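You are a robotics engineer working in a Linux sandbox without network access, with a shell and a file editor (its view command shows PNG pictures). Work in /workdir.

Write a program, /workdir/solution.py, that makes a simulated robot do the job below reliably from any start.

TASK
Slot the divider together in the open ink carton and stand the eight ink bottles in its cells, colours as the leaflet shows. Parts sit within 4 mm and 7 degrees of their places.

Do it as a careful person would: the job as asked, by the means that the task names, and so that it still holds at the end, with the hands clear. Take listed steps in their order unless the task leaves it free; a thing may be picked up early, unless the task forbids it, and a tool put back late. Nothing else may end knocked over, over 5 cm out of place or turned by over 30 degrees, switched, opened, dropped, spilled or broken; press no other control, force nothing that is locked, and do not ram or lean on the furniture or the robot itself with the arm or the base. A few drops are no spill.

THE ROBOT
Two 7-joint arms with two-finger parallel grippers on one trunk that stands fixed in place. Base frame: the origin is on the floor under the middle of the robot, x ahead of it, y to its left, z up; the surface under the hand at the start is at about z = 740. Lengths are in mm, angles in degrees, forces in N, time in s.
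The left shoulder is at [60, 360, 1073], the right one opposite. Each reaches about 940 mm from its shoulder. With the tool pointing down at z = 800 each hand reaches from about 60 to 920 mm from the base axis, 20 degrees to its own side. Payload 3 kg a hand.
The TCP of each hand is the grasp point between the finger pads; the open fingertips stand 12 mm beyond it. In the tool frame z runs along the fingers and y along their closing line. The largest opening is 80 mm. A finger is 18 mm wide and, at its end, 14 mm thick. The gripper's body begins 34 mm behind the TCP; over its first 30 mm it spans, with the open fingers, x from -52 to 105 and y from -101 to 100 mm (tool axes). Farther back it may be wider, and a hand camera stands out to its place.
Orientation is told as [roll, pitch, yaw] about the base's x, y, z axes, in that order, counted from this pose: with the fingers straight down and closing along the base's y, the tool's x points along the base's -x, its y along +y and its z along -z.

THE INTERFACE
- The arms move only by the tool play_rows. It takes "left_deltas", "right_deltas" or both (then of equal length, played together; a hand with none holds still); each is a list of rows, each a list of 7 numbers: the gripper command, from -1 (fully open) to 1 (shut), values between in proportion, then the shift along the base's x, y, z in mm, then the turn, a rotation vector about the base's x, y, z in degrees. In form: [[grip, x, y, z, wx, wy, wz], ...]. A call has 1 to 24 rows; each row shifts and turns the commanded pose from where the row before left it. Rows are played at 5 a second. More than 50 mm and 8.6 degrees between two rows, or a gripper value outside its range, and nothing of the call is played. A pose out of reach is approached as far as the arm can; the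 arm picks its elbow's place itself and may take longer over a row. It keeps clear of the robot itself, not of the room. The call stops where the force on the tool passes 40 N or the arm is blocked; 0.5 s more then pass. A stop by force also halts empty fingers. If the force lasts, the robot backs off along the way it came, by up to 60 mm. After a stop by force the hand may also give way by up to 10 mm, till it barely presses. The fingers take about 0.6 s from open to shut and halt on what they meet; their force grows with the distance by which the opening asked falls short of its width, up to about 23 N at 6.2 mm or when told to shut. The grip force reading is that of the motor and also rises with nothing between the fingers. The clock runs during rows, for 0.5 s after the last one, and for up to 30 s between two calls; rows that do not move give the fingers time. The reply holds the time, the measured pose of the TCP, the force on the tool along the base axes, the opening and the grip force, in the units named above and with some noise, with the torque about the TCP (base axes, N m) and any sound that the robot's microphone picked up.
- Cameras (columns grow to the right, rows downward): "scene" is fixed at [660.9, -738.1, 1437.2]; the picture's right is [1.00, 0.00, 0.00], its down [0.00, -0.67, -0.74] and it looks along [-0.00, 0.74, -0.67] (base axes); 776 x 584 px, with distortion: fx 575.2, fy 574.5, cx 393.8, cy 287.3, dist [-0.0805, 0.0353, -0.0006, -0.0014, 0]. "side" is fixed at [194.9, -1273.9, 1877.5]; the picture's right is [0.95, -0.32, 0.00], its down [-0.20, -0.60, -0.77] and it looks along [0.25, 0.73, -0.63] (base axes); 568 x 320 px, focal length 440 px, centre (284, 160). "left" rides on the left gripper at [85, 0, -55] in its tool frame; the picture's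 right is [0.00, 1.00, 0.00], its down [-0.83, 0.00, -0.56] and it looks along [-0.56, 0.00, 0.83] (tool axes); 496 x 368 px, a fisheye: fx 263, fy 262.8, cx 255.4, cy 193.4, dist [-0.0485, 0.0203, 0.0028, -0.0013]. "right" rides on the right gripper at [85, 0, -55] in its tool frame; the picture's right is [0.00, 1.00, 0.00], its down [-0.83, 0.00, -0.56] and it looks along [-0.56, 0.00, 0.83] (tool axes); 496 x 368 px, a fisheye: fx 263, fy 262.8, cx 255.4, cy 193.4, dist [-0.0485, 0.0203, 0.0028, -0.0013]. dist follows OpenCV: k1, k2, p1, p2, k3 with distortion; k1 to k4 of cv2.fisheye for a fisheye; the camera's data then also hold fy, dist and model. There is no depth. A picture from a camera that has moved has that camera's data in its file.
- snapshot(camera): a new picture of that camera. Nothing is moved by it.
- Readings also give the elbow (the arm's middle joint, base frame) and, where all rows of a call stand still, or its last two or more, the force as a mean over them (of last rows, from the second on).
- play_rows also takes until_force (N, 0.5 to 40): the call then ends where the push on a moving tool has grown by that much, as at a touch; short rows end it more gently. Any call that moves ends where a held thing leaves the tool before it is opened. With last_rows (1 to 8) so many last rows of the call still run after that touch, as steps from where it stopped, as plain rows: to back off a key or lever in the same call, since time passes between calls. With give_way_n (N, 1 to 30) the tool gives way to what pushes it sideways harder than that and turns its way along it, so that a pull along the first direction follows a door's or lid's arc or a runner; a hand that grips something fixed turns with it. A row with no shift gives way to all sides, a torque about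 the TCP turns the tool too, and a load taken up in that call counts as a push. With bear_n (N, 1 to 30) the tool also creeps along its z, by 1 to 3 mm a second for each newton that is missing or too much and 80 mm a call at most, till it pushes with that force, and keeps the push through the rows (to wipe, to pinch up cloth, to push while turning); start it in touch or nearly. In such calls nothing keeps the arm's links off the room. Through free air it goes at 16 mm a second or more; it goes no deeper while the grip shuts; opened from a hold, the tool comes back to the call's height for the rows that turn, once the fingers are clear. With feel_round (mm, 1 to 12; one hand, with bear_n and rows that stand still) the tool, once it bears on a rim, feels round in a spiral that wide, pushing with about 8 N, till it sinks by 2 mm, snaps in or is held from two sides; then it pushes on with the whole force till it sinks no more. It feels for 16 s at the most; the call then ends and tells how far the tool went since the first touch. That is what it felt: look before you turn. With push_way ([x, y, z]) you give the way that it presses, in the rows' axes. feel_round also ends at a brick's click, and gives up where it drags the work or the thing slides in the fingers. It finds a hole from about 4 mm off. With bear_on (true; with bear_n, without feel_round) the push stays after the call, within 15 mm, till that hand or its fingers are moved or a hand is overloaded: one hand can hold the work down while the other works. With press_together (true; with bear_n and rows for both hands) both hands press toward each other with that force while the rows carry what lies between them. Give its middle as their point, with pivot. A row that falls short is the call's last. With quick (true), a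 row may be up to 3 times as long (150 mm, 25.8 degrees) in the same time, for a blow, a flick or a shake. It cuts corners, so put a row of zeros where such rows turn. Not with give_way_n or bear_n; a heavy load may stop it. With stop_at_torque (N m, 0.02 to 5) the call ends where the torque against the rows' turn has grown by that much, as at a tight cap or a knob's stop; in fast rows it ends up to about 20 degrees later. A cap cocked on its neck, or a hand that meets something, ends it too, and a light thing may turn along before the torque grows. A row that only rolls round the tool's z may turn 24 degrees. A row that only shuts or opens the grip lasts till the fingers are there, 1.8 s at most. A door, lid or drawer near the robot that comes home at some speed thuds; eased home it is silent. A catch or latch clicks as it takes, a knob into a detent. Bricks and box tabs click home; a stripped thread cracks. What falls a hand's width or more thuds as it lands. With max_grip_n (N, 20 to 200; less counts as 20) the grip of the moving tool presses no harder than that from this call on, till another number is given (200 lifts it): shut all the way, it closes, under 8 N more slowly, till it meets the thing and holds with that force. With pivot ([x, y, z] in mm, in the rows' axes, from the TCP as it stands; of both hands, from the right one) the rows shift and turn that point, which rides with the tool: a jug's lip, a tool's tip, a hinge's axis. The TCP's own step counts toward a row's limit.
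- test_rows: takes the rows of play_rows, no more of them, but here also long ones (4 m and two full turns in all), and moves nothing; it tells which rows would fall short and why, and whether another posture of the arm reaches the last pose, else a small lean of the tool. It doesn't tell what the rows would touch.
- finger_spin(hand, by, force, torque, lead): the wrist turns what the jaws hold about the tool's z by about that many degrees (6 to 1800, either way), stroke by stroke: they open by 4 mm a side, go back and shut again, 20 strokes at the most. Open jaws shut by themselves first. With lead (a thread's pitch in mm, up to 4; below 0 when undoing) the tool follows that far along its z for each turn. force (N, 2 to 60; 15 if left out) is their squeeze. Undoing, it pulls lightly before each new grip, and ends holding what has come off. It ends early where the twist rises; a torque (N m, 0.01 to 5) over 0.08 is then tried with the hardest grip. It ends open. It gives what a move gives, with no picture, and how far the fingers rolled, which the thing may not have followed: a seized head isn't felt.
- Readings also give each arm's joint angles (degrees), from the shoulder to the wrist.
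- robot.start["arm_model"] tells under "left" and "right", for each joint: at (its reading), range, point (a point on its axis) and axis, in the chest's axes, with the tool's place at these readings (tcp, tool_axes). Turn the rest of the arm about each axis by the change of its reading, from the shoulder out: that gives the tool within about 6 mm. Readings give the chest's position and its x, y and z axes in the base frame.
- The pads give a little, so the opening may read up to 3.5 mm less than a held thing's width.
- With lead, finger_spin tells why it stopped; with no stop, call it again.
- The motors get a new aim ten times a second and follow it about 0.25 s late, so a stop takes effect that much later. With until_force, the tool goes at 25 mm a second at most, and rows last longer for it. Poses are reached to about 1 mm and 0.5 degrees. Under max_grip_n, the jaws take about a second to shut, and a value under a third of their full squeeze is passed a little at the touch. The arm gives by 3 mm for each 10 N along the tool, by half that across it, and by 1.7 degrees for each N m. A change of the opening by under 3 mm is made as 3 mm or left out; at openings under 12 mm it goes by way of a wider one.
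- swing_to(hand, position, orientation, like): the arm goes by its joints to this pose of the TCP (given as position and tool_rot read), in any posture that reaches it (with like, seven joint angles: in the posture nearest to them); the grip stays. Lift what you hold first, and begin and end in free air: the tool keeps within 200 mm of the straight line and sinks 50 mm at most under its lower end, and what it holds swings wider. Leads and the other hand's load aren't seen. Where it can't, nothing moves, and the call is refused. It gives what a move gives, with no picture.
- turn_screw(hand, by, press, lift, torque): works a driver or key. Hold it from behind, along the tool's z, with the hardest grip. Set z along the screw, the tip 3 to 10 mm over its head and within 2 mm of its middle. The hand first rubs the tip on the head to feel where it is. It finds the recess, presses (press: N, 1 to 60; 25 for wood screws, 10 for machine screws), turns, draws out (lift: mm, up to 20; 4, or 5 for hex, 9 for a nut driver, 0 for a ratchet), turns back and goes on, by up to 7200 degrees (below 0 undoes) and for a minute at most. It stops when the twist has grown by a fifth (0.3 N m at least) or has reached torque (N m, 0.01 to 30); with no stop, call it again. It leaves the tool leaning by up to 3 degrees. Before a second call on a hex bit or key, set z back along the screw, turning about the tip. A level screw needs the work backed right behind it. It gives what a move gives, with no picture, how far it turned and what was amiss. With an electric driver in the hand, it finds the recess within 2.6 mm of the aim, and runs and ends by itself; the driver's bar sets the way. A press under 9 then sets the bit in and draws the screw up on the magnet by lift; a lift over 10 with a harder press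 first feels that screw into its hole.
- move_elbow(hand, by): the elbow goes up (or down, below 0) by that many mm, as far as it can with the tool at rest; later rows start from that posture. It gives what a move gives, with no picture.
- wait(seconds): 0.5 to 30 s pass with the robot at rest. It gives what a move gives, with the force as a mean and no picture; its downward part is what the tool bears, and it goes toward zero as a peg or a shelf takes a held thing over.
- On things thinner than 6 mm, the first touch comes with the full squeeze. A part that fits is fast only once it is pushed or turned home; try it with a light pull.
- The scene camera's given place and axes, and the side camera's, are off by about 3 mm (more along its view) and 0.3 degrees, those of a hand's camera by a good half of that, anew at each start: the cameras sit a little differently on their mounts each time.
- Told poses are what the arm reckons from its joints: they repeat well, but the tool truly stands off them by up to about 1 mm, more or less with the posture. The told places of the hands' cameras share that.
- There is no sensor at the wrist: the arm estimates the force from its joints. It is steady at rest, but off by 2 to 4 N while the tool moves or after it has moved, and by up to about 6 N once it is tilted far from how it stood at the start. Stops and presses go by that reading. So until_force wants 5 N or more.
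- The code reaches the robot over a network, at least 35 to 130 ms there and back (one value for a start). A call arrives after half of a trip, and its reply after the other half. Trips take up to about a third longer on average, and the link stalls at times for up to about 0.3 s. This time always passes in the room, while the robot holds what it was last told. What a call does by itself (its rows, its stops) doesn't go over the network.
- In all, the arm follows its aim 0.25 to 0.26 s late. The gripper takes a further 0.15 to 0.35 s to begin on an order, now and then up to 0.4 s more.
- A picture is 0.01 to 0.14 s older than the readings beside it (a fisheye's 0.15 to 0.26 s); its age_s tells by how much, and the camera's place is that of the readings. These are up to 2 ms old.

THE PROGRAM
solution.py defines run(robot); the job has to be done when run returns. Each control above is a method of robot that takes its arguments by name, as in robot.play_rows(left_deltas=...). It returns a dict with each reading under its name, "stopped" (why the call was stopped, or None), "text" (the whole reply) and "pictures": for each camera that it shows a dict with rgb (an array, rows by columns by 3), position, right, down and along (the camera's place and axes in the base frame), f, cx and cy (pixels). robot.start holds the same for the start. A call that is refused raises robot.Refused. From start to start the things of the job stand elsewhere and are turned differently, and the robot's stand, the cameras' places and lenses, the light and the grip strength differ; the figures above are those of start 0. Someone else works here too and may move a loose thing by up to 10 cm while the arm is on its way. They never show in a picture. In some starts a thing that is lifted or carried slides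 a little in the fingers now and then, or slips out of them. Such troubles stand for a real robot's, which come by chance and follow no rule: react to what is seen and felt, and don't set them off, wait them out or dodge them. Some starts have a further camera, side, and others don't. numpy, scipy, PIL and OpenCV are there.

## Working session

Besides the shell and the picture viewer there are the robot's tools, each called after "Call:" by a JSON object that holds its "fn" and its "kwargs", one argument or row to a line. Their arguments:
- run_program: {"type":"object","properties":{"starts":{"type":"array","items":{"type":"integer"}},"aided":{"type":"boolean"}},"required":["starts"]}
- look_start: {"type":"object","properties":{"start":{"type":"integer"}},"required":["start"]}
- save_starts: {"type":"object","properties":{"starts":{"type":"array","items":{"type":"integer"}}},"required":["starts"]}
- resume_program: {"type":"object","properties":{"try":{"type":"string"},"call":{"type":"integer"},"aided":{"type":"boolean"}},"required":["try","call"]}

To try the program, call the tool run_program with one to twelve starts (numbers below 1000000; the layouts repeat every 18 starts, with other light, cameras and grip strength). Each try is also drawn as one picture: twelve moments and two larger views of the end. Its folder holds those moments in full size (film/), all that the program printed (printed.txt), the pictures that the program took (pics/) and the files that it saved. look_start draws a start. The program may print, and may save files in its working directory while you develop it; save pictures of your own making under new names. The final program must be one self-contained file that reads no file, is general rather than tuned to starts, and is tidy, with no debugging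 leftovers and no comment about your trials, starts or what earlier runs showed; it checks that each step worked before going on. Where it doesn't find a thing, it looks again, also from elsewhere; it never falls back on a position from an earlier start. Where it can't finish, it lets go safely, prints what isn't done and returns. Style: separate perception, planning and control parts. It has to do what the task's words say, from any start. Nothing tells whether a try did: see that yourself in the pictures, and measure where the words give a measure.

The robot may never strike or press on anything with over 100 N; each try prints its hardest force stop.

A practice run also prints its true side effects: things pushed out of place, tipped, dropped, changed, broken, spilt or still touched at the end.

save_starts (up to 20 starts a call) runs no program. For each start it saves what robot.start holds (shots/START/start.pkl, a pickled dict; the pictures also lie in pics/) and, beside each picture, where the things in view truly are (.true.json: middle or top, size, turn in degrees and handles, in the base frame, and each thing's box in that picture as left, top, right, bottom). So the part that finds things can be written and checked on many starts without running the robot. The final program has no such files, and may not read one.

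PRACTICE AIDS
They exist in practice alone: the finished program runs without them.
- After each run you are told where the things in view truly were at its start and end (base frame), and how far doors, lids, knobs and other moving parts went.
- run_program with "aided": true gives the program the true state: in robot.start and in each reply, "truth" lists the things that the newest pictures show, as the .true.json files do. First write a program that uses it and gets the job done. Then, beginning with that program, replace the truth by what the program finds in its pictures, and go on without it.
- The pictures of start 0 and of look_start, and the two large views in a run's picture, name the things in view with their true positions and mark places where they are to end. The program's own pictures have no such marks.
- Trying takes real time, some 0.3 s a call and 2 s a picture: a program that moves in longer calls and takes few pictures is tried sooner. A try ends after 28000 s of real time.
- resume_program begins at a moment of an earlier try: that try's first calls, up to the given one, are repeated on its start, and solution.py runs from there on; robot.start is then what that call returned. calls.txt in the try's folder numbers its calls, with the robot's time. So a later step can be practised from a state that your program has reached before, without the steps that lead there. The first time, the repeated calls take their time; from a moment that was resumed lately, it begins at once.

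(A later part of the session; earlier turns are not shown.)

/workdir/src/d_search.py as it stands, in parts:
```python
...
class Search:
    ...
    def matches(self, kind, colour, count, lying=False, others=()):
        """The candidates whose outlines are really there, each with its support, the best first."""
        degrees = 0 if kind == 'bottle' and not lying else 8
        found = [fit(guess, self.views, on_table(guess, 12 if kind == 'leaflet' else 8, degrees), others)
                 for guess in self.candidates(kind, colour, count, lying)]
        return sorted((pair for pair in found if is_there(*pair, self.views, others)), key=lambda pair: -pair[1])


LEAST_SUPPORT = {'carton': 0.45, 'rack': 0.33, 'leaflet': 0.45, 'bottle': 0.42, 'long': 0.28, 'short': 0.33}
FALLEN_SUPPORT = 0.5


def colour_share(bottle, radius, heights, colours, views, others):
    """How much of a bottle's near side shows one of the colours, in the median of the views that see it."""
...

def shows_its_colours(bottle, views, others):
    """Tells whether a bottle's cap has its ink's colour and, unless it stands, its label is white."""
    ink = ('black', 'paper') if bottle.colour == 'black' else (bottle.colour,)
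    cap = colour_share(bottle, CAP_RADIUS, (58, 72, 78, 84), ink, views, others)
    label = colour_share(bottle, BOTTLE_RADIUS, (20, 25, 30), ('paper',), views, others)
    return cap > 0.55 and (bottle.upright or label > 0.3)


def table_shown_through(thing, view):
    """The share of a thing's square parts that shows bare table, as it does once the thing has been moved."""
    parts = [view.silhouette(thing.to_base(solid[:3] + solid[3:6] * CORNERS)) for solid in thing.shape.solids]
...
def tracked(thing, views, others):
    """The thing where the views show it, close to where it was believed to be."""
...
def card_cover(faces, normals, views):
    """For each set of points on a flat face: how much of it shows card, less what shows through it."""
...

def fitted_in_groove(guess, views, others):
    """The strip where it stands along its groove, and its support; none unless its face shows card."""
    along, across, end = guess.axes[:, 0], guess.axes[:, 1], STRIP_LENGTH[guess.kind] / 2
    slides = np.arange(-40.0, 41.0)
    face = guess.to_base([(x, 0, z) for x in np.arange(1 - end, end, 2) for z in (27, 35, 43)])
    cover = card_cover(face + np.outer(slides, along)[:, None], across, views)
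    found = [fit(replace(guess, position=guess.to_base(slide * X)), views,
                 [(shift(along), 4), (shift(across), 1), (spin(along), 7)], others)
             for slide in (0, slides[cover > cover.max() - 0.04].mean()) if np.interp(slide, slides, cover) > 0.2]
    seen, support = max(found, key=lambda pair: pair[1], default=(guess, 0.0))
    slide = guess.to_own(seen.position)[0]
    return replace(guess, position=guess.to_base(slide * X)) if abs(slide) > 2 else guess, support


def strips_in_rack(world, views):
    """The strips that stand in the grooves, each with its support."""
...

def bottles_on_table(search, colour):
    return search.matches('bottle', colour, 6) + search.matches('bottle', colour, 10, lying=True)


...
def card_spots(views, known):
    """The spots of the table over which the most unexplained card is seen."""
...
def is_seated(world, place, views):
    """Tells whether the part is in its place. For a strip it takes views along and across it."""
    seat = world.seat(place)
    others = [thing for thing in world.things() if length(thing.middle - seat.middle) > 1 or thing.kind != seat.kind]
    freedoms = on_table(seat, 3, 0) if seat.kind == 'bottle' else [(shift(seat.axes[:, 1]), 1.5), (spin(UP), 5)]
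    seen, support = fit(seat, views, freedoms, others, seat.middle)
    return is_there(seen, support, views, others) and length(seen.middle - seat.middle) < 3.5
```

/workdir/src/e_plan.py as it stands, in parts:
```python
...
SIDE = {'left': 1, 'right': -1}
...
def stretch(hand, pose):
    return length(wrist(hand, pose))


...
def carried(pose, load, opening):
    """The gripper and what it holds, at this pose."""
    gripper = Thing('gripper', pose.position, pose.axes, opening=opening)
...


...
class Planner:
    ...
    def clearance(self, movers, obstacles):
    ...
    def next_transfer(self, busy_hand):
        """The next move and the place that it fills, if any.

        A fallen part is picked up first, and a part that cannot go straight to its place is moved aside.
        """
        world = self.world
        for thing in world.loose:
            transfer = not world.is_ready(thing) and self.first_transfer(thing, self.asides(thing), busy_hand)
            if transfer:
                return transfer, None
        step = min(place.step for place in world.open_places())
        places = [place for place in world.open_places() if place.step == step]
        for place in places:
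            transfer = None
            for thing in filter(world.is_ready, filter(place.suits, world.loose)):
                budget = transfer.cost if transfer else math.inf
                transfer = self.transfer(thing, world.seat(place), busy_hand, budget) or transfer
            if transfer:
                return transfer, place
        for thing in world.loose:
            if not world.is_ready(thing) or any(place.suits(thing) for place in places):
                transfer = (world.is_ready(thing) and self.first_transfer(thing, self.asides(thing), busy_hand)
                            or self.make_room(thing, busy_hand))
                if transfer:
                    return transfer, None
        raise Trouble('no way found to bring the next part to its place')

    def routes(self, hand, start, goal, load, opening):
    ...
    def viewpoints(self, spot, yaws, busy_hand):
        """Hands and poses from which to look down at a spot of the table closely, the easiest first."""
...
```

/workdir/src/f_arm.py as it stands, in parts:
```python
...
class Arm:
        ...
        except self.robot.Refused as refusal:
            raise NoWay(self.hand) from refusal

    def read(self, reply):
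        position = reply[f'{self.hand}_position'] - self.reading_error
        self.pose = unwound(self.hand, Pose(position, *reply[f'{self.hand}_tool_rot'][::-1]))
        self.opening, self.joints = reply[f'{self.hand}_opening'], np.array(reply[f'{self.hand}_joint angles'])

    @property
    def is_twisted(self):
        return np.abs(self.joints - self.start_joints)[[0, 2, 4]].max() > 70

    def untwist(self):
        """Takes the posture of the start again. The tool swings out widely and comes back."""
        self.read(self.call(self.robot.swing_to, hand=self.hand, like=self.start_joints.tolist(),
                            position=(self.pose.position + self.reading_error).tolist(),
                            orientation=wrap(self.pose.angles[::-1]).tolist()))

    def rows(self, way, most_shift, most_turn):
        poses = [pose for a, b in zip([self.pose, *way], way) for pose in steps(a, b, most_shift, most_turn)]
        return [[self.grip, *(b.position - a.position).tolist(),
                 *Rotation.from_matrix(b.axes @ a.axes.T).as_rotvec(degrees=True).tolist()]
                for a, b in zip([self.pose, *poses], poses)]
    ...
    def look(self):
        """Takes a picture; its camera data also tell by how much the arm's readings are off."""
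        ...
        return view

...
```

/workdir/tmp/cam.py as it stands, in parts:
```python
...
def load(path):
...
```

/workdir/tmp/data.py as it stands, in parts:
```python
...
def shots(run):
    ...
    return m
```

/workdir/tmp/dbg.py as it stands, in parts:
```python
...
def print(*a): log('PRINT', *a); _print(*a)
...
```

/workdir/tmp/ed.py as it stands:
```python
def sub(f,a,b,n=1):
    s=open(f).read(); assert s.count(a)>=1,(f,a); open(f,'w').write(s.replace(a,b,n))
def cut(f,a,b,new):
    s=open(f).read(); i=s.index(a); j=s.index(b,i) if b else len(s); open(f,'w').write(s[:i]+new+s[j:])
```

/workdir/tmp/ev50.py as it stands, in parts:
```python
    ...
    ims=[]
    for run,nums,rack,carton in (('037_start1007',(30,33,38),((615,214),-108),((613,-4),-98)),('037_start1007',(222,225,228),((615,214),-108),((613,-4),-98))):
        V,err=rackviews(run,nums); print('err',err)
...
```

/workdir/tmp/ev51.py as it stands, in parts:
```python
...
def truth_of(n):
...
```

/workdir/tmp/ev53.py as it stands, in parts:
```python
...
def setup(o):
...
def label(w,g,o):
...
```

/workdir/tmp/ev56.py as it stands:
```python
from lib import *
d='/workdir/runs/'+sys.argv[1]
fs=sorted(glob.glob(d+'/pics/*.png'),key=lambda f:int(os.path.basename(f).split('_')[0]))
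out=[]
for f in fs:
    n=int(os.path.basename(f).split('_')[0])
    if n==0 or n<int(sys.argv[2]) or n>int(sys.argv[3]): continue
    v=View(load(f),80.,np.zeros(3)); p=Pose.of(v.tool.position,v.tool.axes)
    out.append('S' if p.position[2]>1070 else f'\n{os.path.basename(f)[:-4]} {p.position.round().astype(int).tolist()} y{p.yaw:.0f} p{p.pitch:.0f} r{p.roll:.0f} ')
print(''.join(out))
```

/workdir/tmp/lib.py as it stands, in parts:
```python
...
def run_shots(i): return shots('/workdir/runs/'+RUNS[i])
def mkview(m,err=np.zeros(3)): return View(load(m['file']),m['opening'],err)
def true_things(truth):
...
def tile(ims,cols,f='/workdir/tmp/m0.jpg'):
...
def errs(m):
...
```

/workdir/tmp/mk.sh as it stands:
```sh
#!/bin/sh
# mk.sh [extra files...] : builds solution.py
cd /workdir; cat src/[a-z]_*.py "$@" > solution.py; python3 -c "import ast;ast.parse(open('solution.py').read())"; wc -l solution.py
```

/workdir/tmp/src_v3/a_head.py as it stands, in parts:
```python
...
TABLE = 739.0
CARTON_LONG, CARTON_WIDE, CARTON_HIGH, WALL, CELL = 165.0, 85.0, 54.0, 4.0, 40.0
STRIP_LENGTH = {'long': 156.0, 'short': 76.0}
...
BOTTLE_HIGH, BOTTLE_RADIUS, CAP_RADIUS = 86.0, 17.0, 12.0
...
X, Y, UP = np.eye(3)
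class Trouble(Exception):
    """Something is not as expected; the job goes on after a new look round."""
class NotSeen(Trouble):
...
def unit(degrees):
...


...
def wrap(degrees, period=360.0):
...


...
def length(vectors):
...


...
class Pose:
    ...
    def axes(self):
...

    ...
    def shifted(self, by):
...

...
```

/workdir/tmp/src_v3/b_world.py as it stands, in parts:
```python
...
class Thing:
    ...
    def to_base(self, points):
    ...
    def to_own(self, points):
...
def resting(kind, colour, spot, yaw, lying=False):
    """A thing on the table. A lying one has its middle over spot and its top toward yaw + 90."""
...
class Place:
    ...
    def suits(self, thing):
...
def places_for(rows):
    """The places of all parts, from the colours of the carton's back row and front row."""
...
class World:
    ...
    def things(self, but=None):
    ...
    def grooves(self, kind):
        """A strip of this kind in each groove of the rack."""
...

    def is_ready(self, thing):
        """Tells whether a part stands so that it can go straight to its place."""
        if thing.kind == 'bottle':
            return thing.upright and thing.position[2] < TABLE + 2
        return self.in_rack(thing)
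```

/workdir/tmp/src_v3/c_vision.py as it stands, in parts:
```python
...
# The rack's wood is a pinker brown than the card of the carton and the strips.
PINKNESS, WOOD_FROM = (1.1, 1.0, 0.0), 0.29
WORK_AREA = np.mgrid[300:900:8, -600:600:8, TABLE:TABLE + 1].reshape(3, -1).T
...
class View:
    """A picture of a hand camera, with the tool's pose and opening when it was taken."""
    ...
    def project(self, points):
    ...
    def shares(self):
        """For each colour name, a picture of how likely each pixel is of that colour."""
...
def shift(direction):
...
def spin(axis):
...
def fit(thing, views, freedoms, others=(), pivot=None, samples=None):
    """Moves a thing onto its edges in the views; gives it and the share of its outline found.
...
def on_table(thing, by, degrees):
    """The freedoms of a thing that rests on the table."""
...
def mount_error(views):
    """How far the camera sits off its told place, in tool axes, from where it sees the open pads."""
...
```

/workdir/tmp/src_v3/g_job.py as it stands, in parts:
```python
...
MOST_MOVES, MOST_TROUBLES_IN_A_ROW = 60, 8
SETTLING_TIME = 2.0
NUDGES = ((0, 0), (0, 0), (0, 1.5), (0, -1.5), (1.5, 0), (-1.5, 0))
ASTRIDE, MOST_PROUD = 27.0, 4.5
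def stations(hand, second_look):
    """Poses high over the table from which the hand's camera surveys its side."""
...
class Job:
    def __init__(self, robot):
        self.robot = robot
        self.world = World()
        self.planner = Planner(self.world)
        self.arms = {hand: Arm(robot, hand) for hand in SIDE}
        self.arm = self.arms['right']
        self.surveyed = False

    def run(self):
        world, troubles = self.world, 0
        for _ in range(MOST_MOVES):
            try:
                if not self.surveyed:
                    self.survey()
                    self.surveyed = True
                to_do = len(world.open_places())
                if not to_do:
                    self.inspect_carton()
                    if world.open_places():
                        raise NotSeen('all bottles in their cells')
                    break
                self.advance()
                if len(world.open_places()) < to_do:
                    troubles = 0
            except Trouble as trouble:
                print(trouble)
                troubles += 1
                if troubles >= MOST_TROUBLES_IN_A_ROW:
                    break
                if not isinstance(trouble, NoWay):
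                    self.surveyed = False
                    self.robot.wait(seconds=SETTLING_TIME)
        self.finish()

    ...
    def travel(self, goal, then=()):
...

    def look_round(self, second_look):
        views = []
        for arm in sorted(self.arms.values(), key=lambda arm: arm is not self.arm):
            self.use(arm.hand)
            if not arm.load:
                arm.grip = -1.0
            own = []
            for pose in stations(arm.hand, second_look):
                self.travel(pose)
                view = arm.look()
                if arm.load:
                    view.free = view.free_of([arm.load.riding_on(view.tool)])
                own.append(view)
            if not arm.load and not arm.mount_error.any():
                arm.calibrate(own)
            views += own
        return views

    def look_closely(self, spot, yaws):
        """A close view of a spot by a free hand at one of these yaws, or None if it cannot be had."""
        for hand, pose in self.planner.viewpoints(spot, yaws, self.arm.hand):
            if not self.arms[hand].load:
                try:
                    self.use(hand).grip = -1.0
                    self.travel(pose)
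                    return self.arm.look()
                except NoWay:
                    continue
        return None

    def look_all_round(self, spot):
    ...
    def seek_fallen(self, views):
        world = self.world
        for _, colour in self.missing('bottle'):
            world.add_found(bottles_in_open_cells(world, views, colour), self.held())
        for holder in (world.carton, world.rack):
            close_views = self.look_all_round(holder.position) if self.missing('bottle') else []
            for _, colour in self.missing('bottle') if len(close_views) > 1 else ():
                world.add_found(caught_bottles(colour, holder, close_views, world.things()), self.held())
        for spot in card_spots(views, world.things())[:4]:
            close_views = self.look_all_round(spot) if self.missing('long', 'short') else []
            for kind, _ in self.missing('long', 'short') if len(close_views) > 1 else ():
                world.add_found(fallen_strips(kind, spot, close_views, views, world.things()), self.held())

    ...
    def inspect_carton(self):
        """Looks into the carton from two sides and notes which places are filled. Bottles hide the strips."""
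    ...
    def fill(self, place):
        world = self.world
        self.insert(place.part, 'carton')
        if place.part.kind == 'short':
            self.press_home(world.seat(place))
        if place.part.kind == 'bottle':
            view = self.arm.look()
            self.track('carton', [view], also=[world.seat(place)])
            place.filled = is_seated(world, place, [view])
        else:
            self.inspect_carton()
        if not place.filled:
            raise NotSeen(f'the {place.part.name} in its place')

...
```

View /workdir/tmp/m1.jpg

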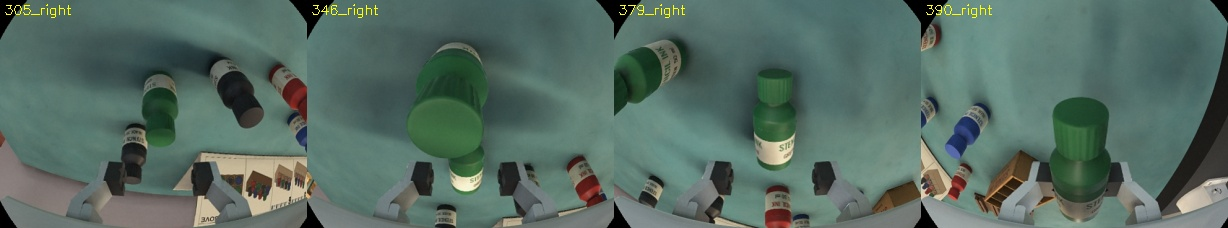

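```bash
cd /workdir; PYTHONPATH=tmp python3 - <<'E'
from ed import *
sub('src/c_vision.py', "PINKNESS, WOOD_FROM = (1.1, 1.0, 0.0), 0.29", "PINKNESS, WOOD_FROM = (1.1, 1.0, 0.0), 0.335")
sub('src/d_search.py', "if np.interp(slide, slides, cover) > 0.2]", "if np.interp(slide, slides, cover) > 0.1]")
sub('src/e_plan.py', """        raise Trouble('no way found to bring the next part to its place')
""", """        if not any(place.suits(thing) for place in places for thing in world.loose):
            raise NotSeen(f'a loose {places[0].part.name}')
        raise Trouble('no way found to bring the next part to its place')
""")
sub('src/g_job.py', """        self.surveyed = False

    def run(self):
        world, troubles = self.world, 0
""", """        self.surveyed = False
        self.troubles = 0

    def run(self):
        world = self.world
""")
sub('src/g_job.py', """                    troubles = 0
""", """                    self.troubles = 0
""")
sub('src/g_job.py', """                troubles += 1
                if troubles >= MOST_TROUBLES_IN_A_ROW:
""", """                self.troubles += 1
                if self.troubles >= MOST_TROUBLES_IN_A_ROW:
""")
sub('src/g_job.py', """    def look_round(self, second_look):
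""", """    @property
    def sidestep(self):
        \"\"\"By how much the viewpoints are shifted, so that lasting trouble is looked at from elsewhere.\"\"\"
        return SIDESTEP * (self.troubles > 1) * unit(137 * self.troubles)

    def look_round(self, second_look):
""")
sub('src/g_job.py', """                self.travel(pose)
                view = arm.look()
""", """                self.travel(pose.shifted(self.sidestep))
                view = arm.look()
""")
sub('src/g_job.py', "self.planner.viewpoints(spot, yaws, self.arm.hand)", "self.planner.viewpoints(spot + self.sidestep, yaws, self.arm.hand)")
sub('src/g_job.py', "SETTLING_TIME = 2.0\n", "SETTLING_TIME, SIDESTEP = 2.0, 35.0\n")
sub('src/g_job.py', """        for spot in card_spots(views, world.things())[:4]:
            close_views = self.look_all_round(spot) if""", """        for spot in card_spots(views, world.things())[:5]:
            close_views = self.look_all_round(np.r_[spot, TABLE]) if""")
sub('src/g_job.py', """            place.filled = is_seated(world, place, [view])
        else:
            self.inspect_carton()
""", """            place.filled = is_seated(world, place, [view])
        if not place.filled:
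            self.inspect_carton()
""")
E
cd tmp; cat > ev57.py <<'E'
from ev53 import *
bad=0;n=0;errs=[];sup=[];fs=[]
for o in R:
    w,V=setup(o); found=strips_in_rack(w,V)
    for s,p in found:
        l,q=label(w,s,o)
        if l!='true': print('FALSE',o['name'],l,round(p,2)); bad+=1
        else: errs.append(abs(q)); sup.append(p)
    for g in w.grooves('long')+w.grooves('short'):
        l,_=label(w,g,o)
        if l=='true':
            n+=1
            if not any(s.kind==g.kind and abs(g.to_own(s.position)[1])<3 for s,_ in found): print('MISSED',o['name'],g.kind); bad+=1
        elif l=='long on short': fs.append(fitted_in_groove(g,V,[w.rack,w.carton])[1])
print(n,'bad',bad,'along err',np.percentile(errs,[50,95,100]),'lowest support',np.sort(sup)[:6],'long on short',np.sort(fs)[-6:])
E
python3 ev57.py
python3 - <<'E'
from lib import *
# reach and clearance of the shifted stations in all layouts
worst={}
for n in range(18):
    T=[t for m in run_shots(n)[:6] for t in true_things(m['truth']) if t.kind=='leaflet']
    w=World(); w.leaflet=T[0] if T else None; P=Planner(w)
    for k in range(2,8):
        for h in SIDE:
            for second in (False,True):
                for p in stations(h,second):
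                    p=p.shifted(SIDESTEP*unit(137*k))
                    worst['stretch']=max(worst.get('stretch',0),stretch(h,p)); worst['least']=min(worst.get('least',999),stretch(h,p))
                    worst['room']=min(worst.get('room',99),P.clearance(carried(p,None,80),w.things()))
print(worst)
E
```

```text
FALSE 33_268_6 long on short 0.39
MISSED 33_268_6 short
191 bad 2 along err [1.15 2.2  2.96] lowest support [0.38 0.4  0.41 0.42 0.42 0.43] long on short [0.27 0.27 0.28 0.29 0.3  0.39]
{'stretch': np.float64(671.1569805373283), 'least': np.float64(342.53219926313716), 'room': 25.0}
```

```bash
cd /workdir/tmp; cat > ev58.py <<'E'
from ev53 import *
D={}; low=[]
for o in R:
    w,V=setup(o)
    for gl,gs in zip(w.grooves('long'),w.grooves('short')):
        l=label(w,gs,o)[0]
        if 'absent' in l: continue
        c=[]
        for g in (gl,gs):
            end=STRIP_LENGTH[g.kind]/2; slides=np.arange(-40.,41.)
            face=g.to_base([(x,0,z) for x in np.arange(1-end,end,2) for z in (27,35,43)])
            c.append(card_cover(face+np.outer(slides,g.axes[:,0])[:,None],g.axes[:,1],V).max())
        D.setdefault('short' if l=='true' else 'long',[]).append((c[0]-c[1],c[0]))
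        low.append((round(fitted_in_groove(gs if l=='true' else gl,V,[w.rack,w.carton])[1],2),o['name']))
for k,v in D.items(): v=np.array(v); print(k,'diff',np.percentile(v[:,0],[0,5,50,95,100]),'long cover',np.percentile(v[:,1],[0,5,50,95,100]))
print(sorted(low)[:12])
E
python3 ev58.py | sed 's/np.float64//g'
```

```text
short diff [-0.92 -0.91 -0.87 -0.59 -0.53] long cover [-0.12 -0.05  0.07  0.34  0.43]
long diff [-0.04 -0.04 -0.02 -0.02 -0.01] long cover [0.84 0.85 0.9  0.94 0.94]
[((0.38), '34_40_6'), ((0.4), '34_43_21'), ((0.41), '34_40_6'), ((0.42), '34_51_60'), ((0.42), '34_51_91'), ((0.43), '34_43_21'), ((0.44), '33_251_6'), ((0.44), '34_51_60'), ((0.44), '36_4_6'), ((0.45), '36_4_6'), ((0.46), '28_16_6'), ((0.46), '33_263_6')]
```

```bash
cd /workdir; PYTHONPATH=tmp python3 - <<'E'
from ed import *
cut('src/d_search.py', "def fitted_in_groove(", "def bottles_on_table(", '''SLIDES = np.arange(-40.0, 41.0)


def groove_cover(guess, views):
    """How much card a strip's face shows at each of the slides along its groove."""
    end = STRIP_LENGTH[guess.kind] / 2
    face = guess.to_base([(x, 0, z) for x in np.arange(1 - end, end, 2) for z in (27, 35, 43)])
    return card_cover(face + np.outer(SLIDES, guess.axes[:, 0])[:, None], guess.axes[:, 1], views)


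def fitted_in_groove(guess, cover, views, others):
    """The strip where it stands along its groove, and its support; none unless its face shows card."""
    along, across = guess.axes[:, 0], guess.axes[:, 1]
    found = [fit(replace(guess, position=guess.to_base(slide * X)), views,
                 [(shift(along), 4), (shift(across), 1), (spin(along), 7)], others)
             for slide in (0, SLIDES[cover > cover.max() - 0.04].mean()) if np.interp(slide, SLIDES, cover) > 0.1]
    seen, support = max(found, key=lambda pair: pair[1], default=(guess, 0.0))
    slide = guess.to_own(seen.position)[0]
    return replace(guess, position=guess.to_base(slide * X)) if abs(slide) > 2 else guess, support


def strips_in_rack(world, views):
    """The strips that stand in the grooves, each with its support. A long one shows card all along."""
    strips = []
    for guesses in zip(world.grooves('long'), world.grooves('short')):
        covers = [groove_cover(guess, views) for guess in guesses]
        found = [fitted_in_groove(guess, cover, views, [world.rack, world.carton])
                 for guess, cover in zip(guesses, covers) if cover.max() > np.max(covers) - 0.3]
        strips += [pair for pair in found if pair[1] > GROOVE_SUPPORT][:1]
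    return strips


''')
sub('src/d_search.py', "FALLEN_SUPPORT = 0.5\n", "GROOVE_SUPPORT, FALLEN_SUPPORT = 0.33, 0.5\n")
sub('tmp/ev57.py', "        elif l=='long on short': fs.append(fitted_in_groove(g,V,[w.rack,w.carton])[1])\n", "")
E
cd tmp; (python3 ev57.py > o57.txt 2>&1 &); python3 ev54.py 0.335 2>&1 | grep -E "FALSE|MISSED|NONE|rror"; cat o57.txt
```

```text
19 22 short rank 0 of 2 d 714 NONE
191 bad 0 along err [1.14 2.2  2.96] lowest support [0.38 0.4  0.41 0.42 0.42 0.43] long on short []
```

```bash
cd /workdir; tmp/mk.sh; awk 'length>120' solution.py | wc -l; cp solution.py tmp/final_v2.py; ls runs/037_start1000/film | tr '\n' ' '
```

```text
1996 solution.py
0
00_0s.png 01_23s.png 02_50s.png 03_74s.png 04_99s.png 05_129s.png 06_166s.png 07_208s.png 08_260s.png 09_322s.png 10_400s.png 11_475s.png 
```

Call:
{"fn": "run_program", "kwargs": {
  "starts": [1007,1012,1013,1014,1015,1016,1017]
}}

```text
start 1007: the program ran to its end; ended at 461 s after 328 calls; force stops 0; side effects: none; picture: runs/038_start1007/film.png
truly, at the start (base frame, mm): open ink carton middle [613.0, -4.0, 767.0], turned -98.0 degrees; long divider strip middle [687.0, 191.0, 772.0], turned -108.0 degrees; short divider strip middle [544.0, 236.0, 772.0], turned -108.0 degrees; short divider strip middle [591.0, 221.0, 772.0], turned -108.0 degrees; short divider strip middle [639.0, 206.0, 772.0], turned -108.0 degrees; black stencil ink bottle middle [705.0, -422.0, 783.0], turned -1.0 degrees; black stencil ink bottle middle [733.0, -95.0, 783.0], turned 120.0 degrees; blue stencil ink bottle middle [664.0, -203.0, 783.0], turned 156.0 degrees; blue stencil ink bottle middle [790.0, -185.0, 783.0], turned 170.0 degrees; red stencil ink bottle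 middle [649.0, -283.0, 783.0], turned -55.0 degrees; red stencil ink bottle middle [759.0, -294.0, 783.0], turned 151.0 degrees; green stencil ink bottle middle [516.0, -361.0, 783.0], turned 127.0 degrees; green stencil ink bottle middle [815.0, -363.0, 783.0], turned -112.0 degrees; strip rack middle [615.0, 214.0, 751.0], turned -108.0 degrees
truly, at the end (base frame, mm): open ink carton middle [613.0, -4.0, 767.0], turned -98.0 degrees; long divider strip middle [613.0, -4.0, 768.0], turned -98.0 degrees; short divider strip middle [608.0, -43.0, 768.0], turned -8.0 degrees; short divider strip middle [619.0, 35.0, 768.0], turned -8.0 degrees; short divider strip middle [613.0, -4.0, 768.0], turned -8.0 degrees; black stencil ink bottle middle [625.0, -66.0, 787.0], turned 66.0 degrees; black stencil ink bottle middle [595.0, 17.0, 787.0], turned 140.0 degrees; blue stencil ink bottle middle [630.0, -26.0, 787.0], turned -152.0 degrees; blue stencil ink bottle middle [602.0, 58.0, 787.0], turned 147.0 degrees; red stencil ink bottle middle [586.0, -61.0, 787.0], turned -19.0 degrees; red stencil ink bottle middle [635.0, 13.0, 787.0], turned -142.0 degrees; green stencil ink bottle middle [642.0, 52.0, 787.0], turned 164.0 degrees; green stencil ink bottle middle [591.0, -21.0, 787.0], turned -75.0 degrees
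done

start 1012: the program ran to its end; ended at 449 s after 329 calls; force stops 0; side effects: none; picture: runs/038_start1012/film.png
truly, at the start (base frame, mm): open ink carton middle [719.0, 61.0, 767.0], turned 86.0 degrees; long divider strip middle [599.0, 218.0, 772.0], turned -93.0 degrees; short divider strip middle [450.0, 225.0, 772.0], turned -93.0 degrees; short divider strip middle [499.0, 222.0, 772.0], turned -93.0 degrees; short divider strip middle [549.0, 220.0, 772.0], turned -93.0 degrees; black stencil ink bottle middle [478.0, -72.0, 783.0], turned 38.0 degrees; black stencil ink bottle middle [625.0, -147.0, 783.0], turned -1.0 degrees; blue stencil ink bottle middle [593.0, -270.0, 783.0], turned -79.0 degrees; blue stencil ink bottle middle [802.0, -373.0, 783.0], turned 150.0 degrees; red stencil ink bottle middle [627.0, -44.0, 783.0], turned 3.0 degrees; red stencil ink bottle middle [708.0, -292.0, 783.0], turned -34.0 degrees; green stencil ink bottle middle [538.0, -516.0, 783.0], turned 111.0 degrees; green stencil ink bottle middle [422.0, -255.0, 783.0], turned -80.0 degrees; strip rack middle [524.0, 221.0, 751.0], turned -93.0 degrees
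truly, at the end (base frame, mm): open ink carton middle [719.0, 57.0, 767.0], turned 86.0 degrees; long divider strip middle [720.0, 57.0, 768.0], turned -94.0 degrees; short divider strip middle [720.0, 57.0, 768.0], turned -3.0 degrees; short divider strip middle [722.0, 97.0, 768.0], turned -4.0 degrees; short divider strip middle [717.0, 17.0, 768.0], turned -4.0 degrees; black stencil ink bottle middle [735.0, -4.0, 787.0], turned 80.0 degrees; black stencil ink bottle middle [701.0, 78.0, 787.0], turned 26.0 degrees; blue stencil ink bottle middle [704.0, 118.0, 787.0], turned -98.0 degrees; blue stencil ink bottle middle [739.0, 36.0, 787.0], turned -139.0 degrees; red stencil ink bottle middle [740.0, 75.0, 787.0], turned -45.0 degrees; red stencil ink bottle middle [696.0, -1.0, 787.0], turned 8.0 degrees; green stencil ink bottle middle [699.0, 37.0, 787.0], turned 166.0 degrees; green stencil ink bottle middle [742.0, 115.0, 787.0], turned -37.0 degrees
done

start 1013: the program ran to its end; ended at 530 s after 400 calls; force stops 0; side effects: none; picture: runs/038_start1013/film.png
truly, at the start (base frame, mm): open ink carton middle [418.0, -261.0, 767.0], turned 146.0 degrees; long divider strip middle [640.0, 144.0, 772.0], turned -100.0 degrees; short divider strip middle [492.0, 169.0, 772.0], turned -100.0 degrees; short divider strip middle [541.0, 161.0, 772.0], turned -100.0 degrees; short divider strip middle [590.0, 153.0, 772.0], turned -100.0 degrees; black stencil ink bottle middle [658.0, -327.0, 783.0], turned 26.0 degrees; black stencil ink bottle middle [449.0, -89.0, 783.0], turned -53.0 degrees; blue stencil ink bottle middle [695.0, -85.0, 783.0], turned -174.0 degrees; blue stencil ink bottle middle [555.0, -360.0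, 783.0], turned -142.0 degrees; red stencil ink bottle middle [629.0, -125.0, 783.0], turned -149.0 degrees; red stencil ink bottle middle [547.0, -447.0, 783.0], turned 26.0 degrees; green stencil ink bottle middle [719.0, -498.0, 783.0], turned -134.0 degrees; green stencil ink bottle middle [534.0, 30.0, 783.0], turned -9.0 degrees; strip rack middle [566.0, 157.0, 751.0], turned -100.0 degrees; ink pack leaflet middle [897.0, -52.0, 873.0], turned -89.0 degrees
truly, at the end (base frame, mm): open ink carton middle [418.0, -265.0, 767.0], turned 146.0 degrees; long divider strip middle [418.0, -266.0, 768.0], turned -34.0 degrees; short divider strip middle [418.0, -266.0, 768.0], turned -124.0 degrees; short divider strip middle [385.0, -243.0, 768.0], turned -124.0 degrees; short divider strip middle [451.0, -288.0, 768.0], turned -125.0 degrees; black stencil ink bottle middle [478.0, -282.0, 787.0], turned 7.0 degrees; black stencil ink bottle middle [390.0, -271.0, 787.0], turned -73.0 degrees; blue stencil ink bottle middle [357.0, -247.0, 787.0], turned -163.0 degrees; blue stencil ink bottle middle [445.0, -260.0, 787.0], turned -162.0 degrees; red stencil ink bottle middle [456.0, -315.0, 787.0], turned -155.0 degrees; red stencil ink bottle middle [412.0, -238.0, 787.0], turned 21.0 degrees; green stencil ink bottle middle [424.0, -293.0, 787.0], turned -109.0 degrees; green stencil ink bottle middle [380.0, -215.0, 787.0], turned -43.0 degrees
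cannot see all bottles in their cells
no way found to bring the next part to its place
no way found to bring the next part to its place
done

start 1014: the program ran to its end; ended at 418 s after 326 calls; force stops 0; side effects: none; picture: runs/038_start1014/film.png
truly, at the start (base frame, mm): open ink carton middle [444.0, 21.0, 767.0], turned 1.0 degrees; long divider strip middle [663.0, 262.0, 772.0], turned -65.0 degrees; short divider strip middle [527.0, 198.0, 772.0], turned -65.0 degrees; short divider strip middle [573.0, 219.0, 772.0], turned -65.0 degrees; short divider strip middle [618.0, 241.0, 772.0], turned -65.0 degrees; black stencil ink bottle middle [714.0, -290.0, 783.0], turned -161.0 degrees; black stencil ink bottle middle [755.0, -32.0, 783.0], turned -121.0 degrees; blue stencil ink bottle middle [670.0, -398.0, 783.0], turned 32.0 degrees; blue stencil ink bottle middle [744.0, -454.0, 783.0], turned 30.0 degrees; red stencil ink bottle middle [699.0, 45.0, 783.0], turned 140.0 degrees; red stencil ink bottle middle [452.0, -104.0, 783.0], turned -169.0 degrees; green stencil ink bottle middle [378.0, -173.0, 783.0], turned -76.0 degrees; green stencil ink bottle middle [633.0, 31.0, 783.0], turned -103.0 degrees; strip rack middle [595.0, 230.0, 751.0], turned -65.0 degrees
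truly, at the end (base frame, mm): open ink carton middle [444.0, 20.0, 767.0], turned 0.0 degrees; long divider strip middle [445.0, 20.0, 768.0], turned 1.0 degrees; short divider strip middle [444.0, 20.0, 768.0], turned -90.0 degrees; short divider strip middle [485.0, 20.0, 768.0], turned -91.0 degrees; short divider strip middle [405.0, 19.0, 768.0], turned -90.0 degrees; black stencil ink bottle middle [465.0, 40.0, 787.0], turned -115.0 degrees; black stencil ink bottle middle [385.0, -2.0, 787.0], turned -136.0 degrees; blue stencil ink bottle middle [424.0, -1.0, 787.0], turned 48.0 degrees; blue stencil ink bottle middle [505.0, 41.0, 787.0], turned 120.0 degrees; red stencil ink bottle middle [464.0, 0.0, 787.0], turned 155.0 degrees; red stencil ink bottle middle [385.0, 39.0, 787.0], turned -153.0 degrees; green stencil ink bottle middle [425.0, 39.0, 787.0], turned -60.0 degrees; green stencil ink bottle middle [504.0, 1.0, 787.0], turned -119.0 degrees
done

start 1015: the program ran to its end; ended at 436 s after 318 calls; force stops 0; side effects: none; picture: runs/038_start1015/film.png
truly, at the start (base frame, mm): open ink carton middle [437.0, -46.0, 767.0], turned -92.0 degrees; long divider strip middle [713.0, 259.0, 772.0], turned -94.0 degrees; short divider strip middle [564.0, 269.0, 772.0], turned -94.0 degrees; short divider strip middle [614.0, 266.0, 772.0], turned -94.0 degrees; short divider strip middle [663.0, 262.0, 772.0], turned -94.0 degrees; black stencil ink bottle middle [351.0, -268.0, 783.0], turned -119.0 degrees; black stencil ink bottle middle [608.0, 43.0, 783.0], turned -135.0 degrees; blue stencil ink bottle middle [665.0, -123.0, 783.0], turned -152.0 degrees; blue stencil ink bottle middle [669.0, -202.0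, 783.0], turned -142.0 degrees; red stencil ink bottle middle [683.0, -280.0, 783.0], turned -156.0 degrees; red stencil ink bottle middle [810.0, -331.0, 783.0], turned -133.0 degrees; green stencil ink bottle middle [612.0, -472.0, 783.0], turned -48.0 degrees; green stencil ink bottle middle [647.0, 137.0, 783.0], turned 84.0 degrees; strip rack middle [638.0, 264.0, 751.0], turned -94.0 degrees; ink pack leaflet middle [872.0, 83.0, 873.0], turned -85.0 degrees
truly, at the end (base frame, mm): open ink carton middle [439.0, -47.0, 767.0], turned -92.0 degrees; long divider strip middle [439.0, -48.0, 768.0], turned -92.0 degrees; short divider strip middle [439.0, -47.0, 768.0], turned -2.0 degrees; short divider strip middle [440.0, -8.0, 768.0], turned -1.0 degrees; short divider strip middle [438.0, -88.0, 768.0], turned -1.0 degrees; black stencil ink bottle middle [420.0, -26.0, 787.0], turned -90.0 degrees; black stencil ink bottle middle [457.0, -107.0, 787.0], turned -93.0 degrees; blue stencil ink bottle middle [421.0, 14.0, 787.0], turned -170.0 degrees; blue stencil ink bottle middle [458.0, -67.0, 787.0], turned -83.0 degrees; red stencil ink bottle middle [418.0, -106.0, 787.0], turned -113.0 degrees; red stencil ink bottle middle [459.0, -27.0, 787.0], turned -59.0 degrees; green stencil ink bottle middle [419.0, -67.0, 787.0], turned 10.0 degrees; green stencil ink bottle middle [460.0, 12.0, 787.0], turned 53.0 degrees
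done

start 1016: the program ran to its end; ended at 454 s after 343 calls; force stops 0; side effects: none; picture: runs/038_start1016/film.png
truly, at the start (base frame, mm): open ink carton middle [565.0, 44.0, 767.0], turned -113.0 degrees; long divider strip middle [589.0, 236.0, 772.0], turned -85.0 degrees; short divider strip middle [440.0, 224.0, 772.0], turned -85.0 degrees; short divider strip middle [490.0, 228.0, 772.0], turned -85.0 degrees; short divider strip middle [539.0, 232.0, 772.0], turned -85.0 degrees; black stencil ink bottle middle [748.0, -420.0, 783.0], turned -7.0 degrees; black stencil ink bottle middle [483.0, -136.0, 783.0], turned 102.0 degrees; blue stencil ink bottle middle [603.0, -477.0, 783.0], turned 73.0 degrees; blue stencil ink bottle middle [566.0, -107.0, 783.0], turned 101.0 degrees; red stencil ink bottle middle [643.0, -224.0, 783.0], turned 92.0 degrees; red stencil ink bottle middle [724.0, -351.0, 783.0], turned -70.0 degrees; green stencil ink bottle middle [373.0, -189.0, 783.0], turned -88.0 degrees; green stencil ink bottle middle [583.0, -231.0, 783.0], turned 16.0 degrees; strip rack middle [514.0, 230.0, 751.0], turned -85.0 degrees
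truly, at the end (base frame, mm): open ink carton middle [566.0, 42.0, 767.0], turned -112.0 degrees; long divider strip middle [566.0, 42.0, 768.0], turned -112.0 degrees; short divider strip middle [566.0, 42.0, 768.0], turned -22.0 degrees; short divider strip middle [581.0, 79.0, 768.0], turned -24.0 degrees; short divider strip middle [551.0, 5.0, 768.0], turned -22.0 degrees; black stencil ink bottle middle [554.0, 67.0, 787.0], turned 14.0 degrees; black stencil ink bottle middle [561.0, -22.0, 787.0], turned 125.0 degrees; blue stencil ink bottle middle [577.0, 16.0, 787.0], turned 140.0 degrees; blue stencil ink bottle middle [570.0, 105.0, 787.0], turned 50.0 degrees; red stencil ink bottle middle [524.0, -7.0, 787.0], turned 101.0 degrees; red stencil ink bottle middle [592.0, 53.0, 787.0], turned -18.0 degrees; green stencil ink bottle middle [540.0, 31.0, 787.0], turned -95.0 degrees; green stencil ink bottle middle [606.0, 90.0, 787.0], turned 39.0 degrees
done

start 1017: the program ran to its end; ended at 667 s after 486 calls; force stops 0; side effects: none; picture: runs/038_start1017/film.png
truly, at the start (base frame, mm): open ink carton middle [504.0, 128.0, 767.0], turned -61.0 degrees; long divider strip middle [681.0, 300.0, 772.0], turned -109.0 degrees; short divider strip middle [539.0, 349.0, 772.0], turned -109.0 degrees; short divider strip middle [587.0, 332.0, 772.0], turned -109.0 degrees; short divider strip middle [634.0, 316.0, 772.0], turned -109.0 degrees; black stencil ink bottle middle [611.0, -44.0, 783.0], turned -87.0 degrees; black stencil ink bottle middle [443.0, -302.0, 783.0], turned -158.0 degrees; blue stencil ink bottle middle [685.0, -111.0, 783.0], turned 140.0 degrees; blue stencil ink bottle middle [386.0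, -146.0, 783.0], turned -106.0 degrees; red stencil ink bottle middle [739.0, -13.0, 783.0], turned 35.0 degrees; red stencil ink bottle middle [602.0, -169.0, 783.0], turned 132.0 degrees; green stencil ink bottle middle [699.0, -175.0, 783.0], turned 97.0 degrees; green stencil ink bottle middle [489.0, -103.0, 783.0], turned -118.0 degrees; strip rack middle [610.0, 324.0, 751.0], turned -109.0 degrees
truly, at the end (base frame, mm): open ink carton middle [504.0, 130.0, 767.0], turned -61.0 degrees; long divider strip middle [504.0, 130.0, 768.0], turned 119.0 degrees; short divider strip middle [504.0, 130.0, 768.0], turned -151.0 degrees; short divider strip middle [484.0, 165.0, 768.0], turned -151.0 degrees; short divider strip middle [523.0, 95.0, 768.0], turned -151.0 degrees; black stencil ink bottle middle [550.0, 87.0, 787.0], turned -13.0 degrees; black stencil ink bottle middle [476.0, 138.0, 787.0], turned -98.0 degrees; blue stencil ink bottle middle [457.0, 172.0, 787.0], turned -86.0 degrees; blue stencil ink bottle middle [532.0, 123.0, 787.0], turned -31.0 degrees; red stencil ink bottle middle [512.0, 157.0, 787.0], turned 109.0 degrees; red stencil ink bottle middle [516.0, 68.0, 787.0], turned -168.0 degrees; green stencil ink bottle middle [497.0, 103.0, 787.0], turned 139.0 degrees; green stencil ink bottle middle [491.0, 192.0, 787.0], turned -89.0 degrees; strip rack middle [610.0, 324.0, 751.0], turned -109.0 degrees
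the blue bottle slipped out of the right hand
the green bottle slipped out of the right hand
done
```

```bash
cd /workdir; cd tmp; python3 ev56.py 038_start1013 335 900 | tr '\n' ';' | cut -c1-1100; cat > ev59.py <<'E'
from ev51 import *
def final_world(d,n,nums=None):
    fs=[f for f in sorted(glob.glob(d+'/pics/*.png')) if not os.path.basename(f).startswith('000')]
    hand=[f[:-4].split('_')[-1] for f in fs]
    err={h:mount_error([View(load(f),80.,np.zeros(3)) for f,x in zip(fs[:6],hand) if x==h]) for h in ('left','right')}
    use=[i for i,f in enumerate(fs) if int(os.path.basename(f)[:3]) in nums] if nums else [-2,-1]
    V=[View(load(fs[i]),80.,err[hand[i]]) for i in use]
    w=World(); c=[t for t in truth_of(n) if t.kind=='carton'][0]; w.carton=resting('carton','card',c.position,-90+wrap(c.yaw+90,180))
    w.places=places_for((('green','red','blue','black'),('blue','black','green','red')))
    for p in w.places: p.filled=True
    w.carton=tracked(w.carton,V[:1],w.things(but=w.carton)); w.carton=tracked(w.carton,V[:1],w.things(but=w.carton)); b=w.carton
    w.carton=tracked(w.carton,V[1:],w.things(but=w.carton)); V[0].eye=V[0].eye+w.carton.position-b.position
    return w,V
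def sup(w,p,V):
    seat=w.seat(p); others=[t for t in w.things() if length(t.middle-seat.middle)>1 or t.kind!=seat.kind]
    s,u=fit(seat,V,on_table(seat,3,0),others,seat.middle); ink=('black','paper') if s.colour=='black' else (s.colour,)
    return f'{s.colour[:3]} {u:.2f}/{colour_share(s,CAP_RADIUS,(58,72,78,84),ink,V,others):.2f}/{length(s.middle-seat.middle):.1f}'
if __name__=='__main__':
    w,V=final_world('/workdir/runs/038_start1013',1013,[int(a) for a in sys.argv[1:]])
    print(' '.join(sup(w,p,V) for p in w.places[4:])); ims=[]
    for v in V:
        c=tuple(map(float,v.project(w.carton.position+60*UP))); crop=lambda a: cv2.resize(cv2.getRectSubPix(a,(250,250),c),None,fx=1.2,fy=1.2)
        ims+=[crop(np.clip(v.rgb[:,:,::-1]*1.3,0,255).astype(np.uint8)),crop((np.dstack([v.shares['table'],v.shares['black']+v.shares['paper'],v.shares['brown']])*255).astype(np.uint8))]
    tile(ims,4)
E
```

```text
;335_right [632, -125, 868] y15 p-0 r0 ;347_right [459, -316, 922] y10 p-1 r0 ;349_right [458, -315, 880] y10 p-1 r0 ;358_right [457, -316, 881] y10 p-1 r0 ;361_right [419, -265, 888] y10 p15 r0 ;364_right [420, -265, 888] y101 p15 r0 SSSSSSSSSSSSSSSSSS;434_left [441, -237, 890] y10 p15 r-0 ;437_left [441, -238, 888] y-79 p15 r0 ;440_left [441, -238, 889] y11 p15 r-0 ;443_left [442, -238, 889] y-80 p15 r0 ;
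```

```bash
cd /workdir/tmp; python3 ev59.py 361 364
```

```text
gre 0.62/0.86/0.1 red 0.71/1.00/0.5 blu 0.71/0.97/0.2 bla 0.65/0.36/0.4 blu 0.66/1.00/1.2 bla 0.64/0.99/0.0 gre 0.66/1.00/0.6 red 0.74/1.00/0.6
```

View /workdir/tmp/m0.jpg

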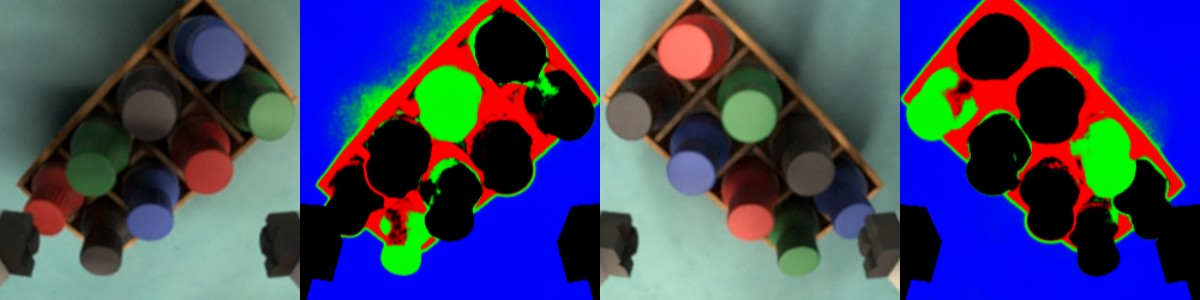

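```bash
cd /workdir; PYTHONPATH=tmp python3 - <<'E'
from ed import *
sub('src/d_search.py', '''def shows_its_colours(bottle, views, others):
    """Tells whether a bottle's cap has its ink's colour and, unless it stands, its label is white."""
    ink = ('black', 'paper') if bottle.colour == 'black' else (bottle.colour,)
    cap = colour_share(bottle, CAP_RADIUS, (58, 72, 78, 84), ink, views, others)
''', '''def shows_its_colours(bottle, views, others):
    """Tells whether a bottle's cap has its ink's colour and, unless it stands, its label is white.

    In a cell only the top of the cap counts, as the neighbours hide and tint its sides.
    """
    ink = ('black', 'paper') if bottle.colour == 'black' else (bottle.colour,)
    in_cell = bottle.upright and bottle.position[2] > TABLE + 2
    radius, heights = (CAP_RADIUS / 3, (BOTTLE_HIGH,)) if in_cell else (CAP_RADIUS, (58, 72, 78, 84))
    cap = colour_share(bottle, radius, heights, ink, views, others)
''')
sub('src/d_search.py', '''def bottles_on_table(search, colour):
    return search.matches('bottle', colour, 6) + search.matches('bottle', colour, 10, lying=True)
''', '''def bottles_on_table(world, search, colour):
    found = search.matches('bottle', colour, 6) + search.matches('bottle', colour, 10, lying=True)
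    return [pair for pair in found if not world.in_carton(pair[0])]
''')
sub('src/g_job.py', "bottles_on_table(search, colour)", "bottles_on_table(self.world, search, colour)")
sub('src/b_world.py', '''    def is_ready(self, thing):
''', '''    def in_carton(self, thing):
        x, y, _ = self.carton.to_own(thing.middle)
        return abs(x) < CARTON_LONG / 2 and abs(y) < CARTON_WIDE / 2

    def is_ready(self, thing):
''')
E
cd tmp; cat > ev60.py <<'E'
from ev59 import *
def parts(w,p,V,colour=None):
    seat=w.seat(p); seat=replace(seat,colour=colour or seat.colour); others=[t for t in w.things() if length(t.middle-seat.middle)>1 or t.kind!=seat.kind]
    s,u=fit(seat,V,on_table(seat,3,0),others,seat.middle); ink=('black','paper') if s.colour=='black' else (s.colour,)
    return u,colour_share(s,CAP_RADIUS/3,(BOTTLE_HIGH,),ink,V,others),s.position[2]-TABLE
pos=[];wrong=[];neg=[];single=[]
for d in sorted(glob.glob('/workdir/runs/03[78]_*')):
    n=int(d.split('start')[-1])
    if '037_start1007' in d: continue
    for nums in [None]+[[361,364]]*(n==1013):
        w,V=final_world(d,n,nums)
        for p in w.places[4:]:
            pos.append(parts(w,p,V)); wrong+=[parts(w,p,V,c) for c in ('red','green','blue','black') if c!=p.part.colour]
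for d in sorted(glob.glob('/workdir/runs/03[36]_*')):
    m=shots(d); e={h:mount_error([mkview(x) for x in m[:6] if x['cam']==h]) for h in ('left','right')}; k=0
    for x in m:
        if x['tag']!='fill': continue
        k+=1; T=true_things(x['truth']); c=[t for t in T if t.kind=='carton'][0]; v=mkview(x,e[x['cam']])
        w=World(); w.carton=resting('carton','card',c.position,-90+wrap(c.yaw+90,180)); w.places=places_for((('green','red','blue','black'),('blue','black','green','red')))
        for p in w.places: p.filled=p.part.kind!='bottle' or any(t.kind=='bottle' and length(t.middle-w.seat(p).middle)<8 for t in T)
        try: w.carton=tracked(w.carton,[v],w.things(but=w.carton))
        except NotSeen: continue
        for p in w.places[4:]:
            if length((w.seat(p).position-v.tool.position)[:2])<10 and p.filled: single.append(parts(w,p,[v]))
            elif not p.filled: neg.append(parts(w,p,[v]))
for name,a in (('two views',pos),('single',single),('wrong colour',wrong),('empty',neg)):
    a=np.array(a); print(name,len(a),'accepted',((a[:,0]>.42)&(a[:,1]>.55)).sum(),'support',np.percentile(a[:,0],[0,50,100]),'top',np.percentile(a[:,1],[0,5,50,95,100]),'z',a[:,2].min().round(1),a[:,2].max().round(1))
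E
python3 ev60.py
```

```text
two views 152 accepted 152 support [0.52 0.66 0.84] top [0.97 0.98 1.   1.   1.  ] z 2.8 5.2
single 72 accepted 72 support [0.52 0.64 0.76] top [0.96 0.98 1.   1.   1.  ] z 2.7 5.5
wrong colour 456 accepted 0 support [0.52 0.66 0.84] top [0.   0.   0.   0.   0.01] z 2.8 5.2
empty 252 accepted 0 support [0.   0.31 0.8 ] top [0.   0.   0.   0.   0.99] z 3.3 5.5
```

```bash
cd /workdir; tmp/mk.sh; awk 'length>120' solution.py | wc -l; cp solution.py tmp/final_v3.py; cp -r src tmp/src_v4
```

```text
2006 solution.py
0
```

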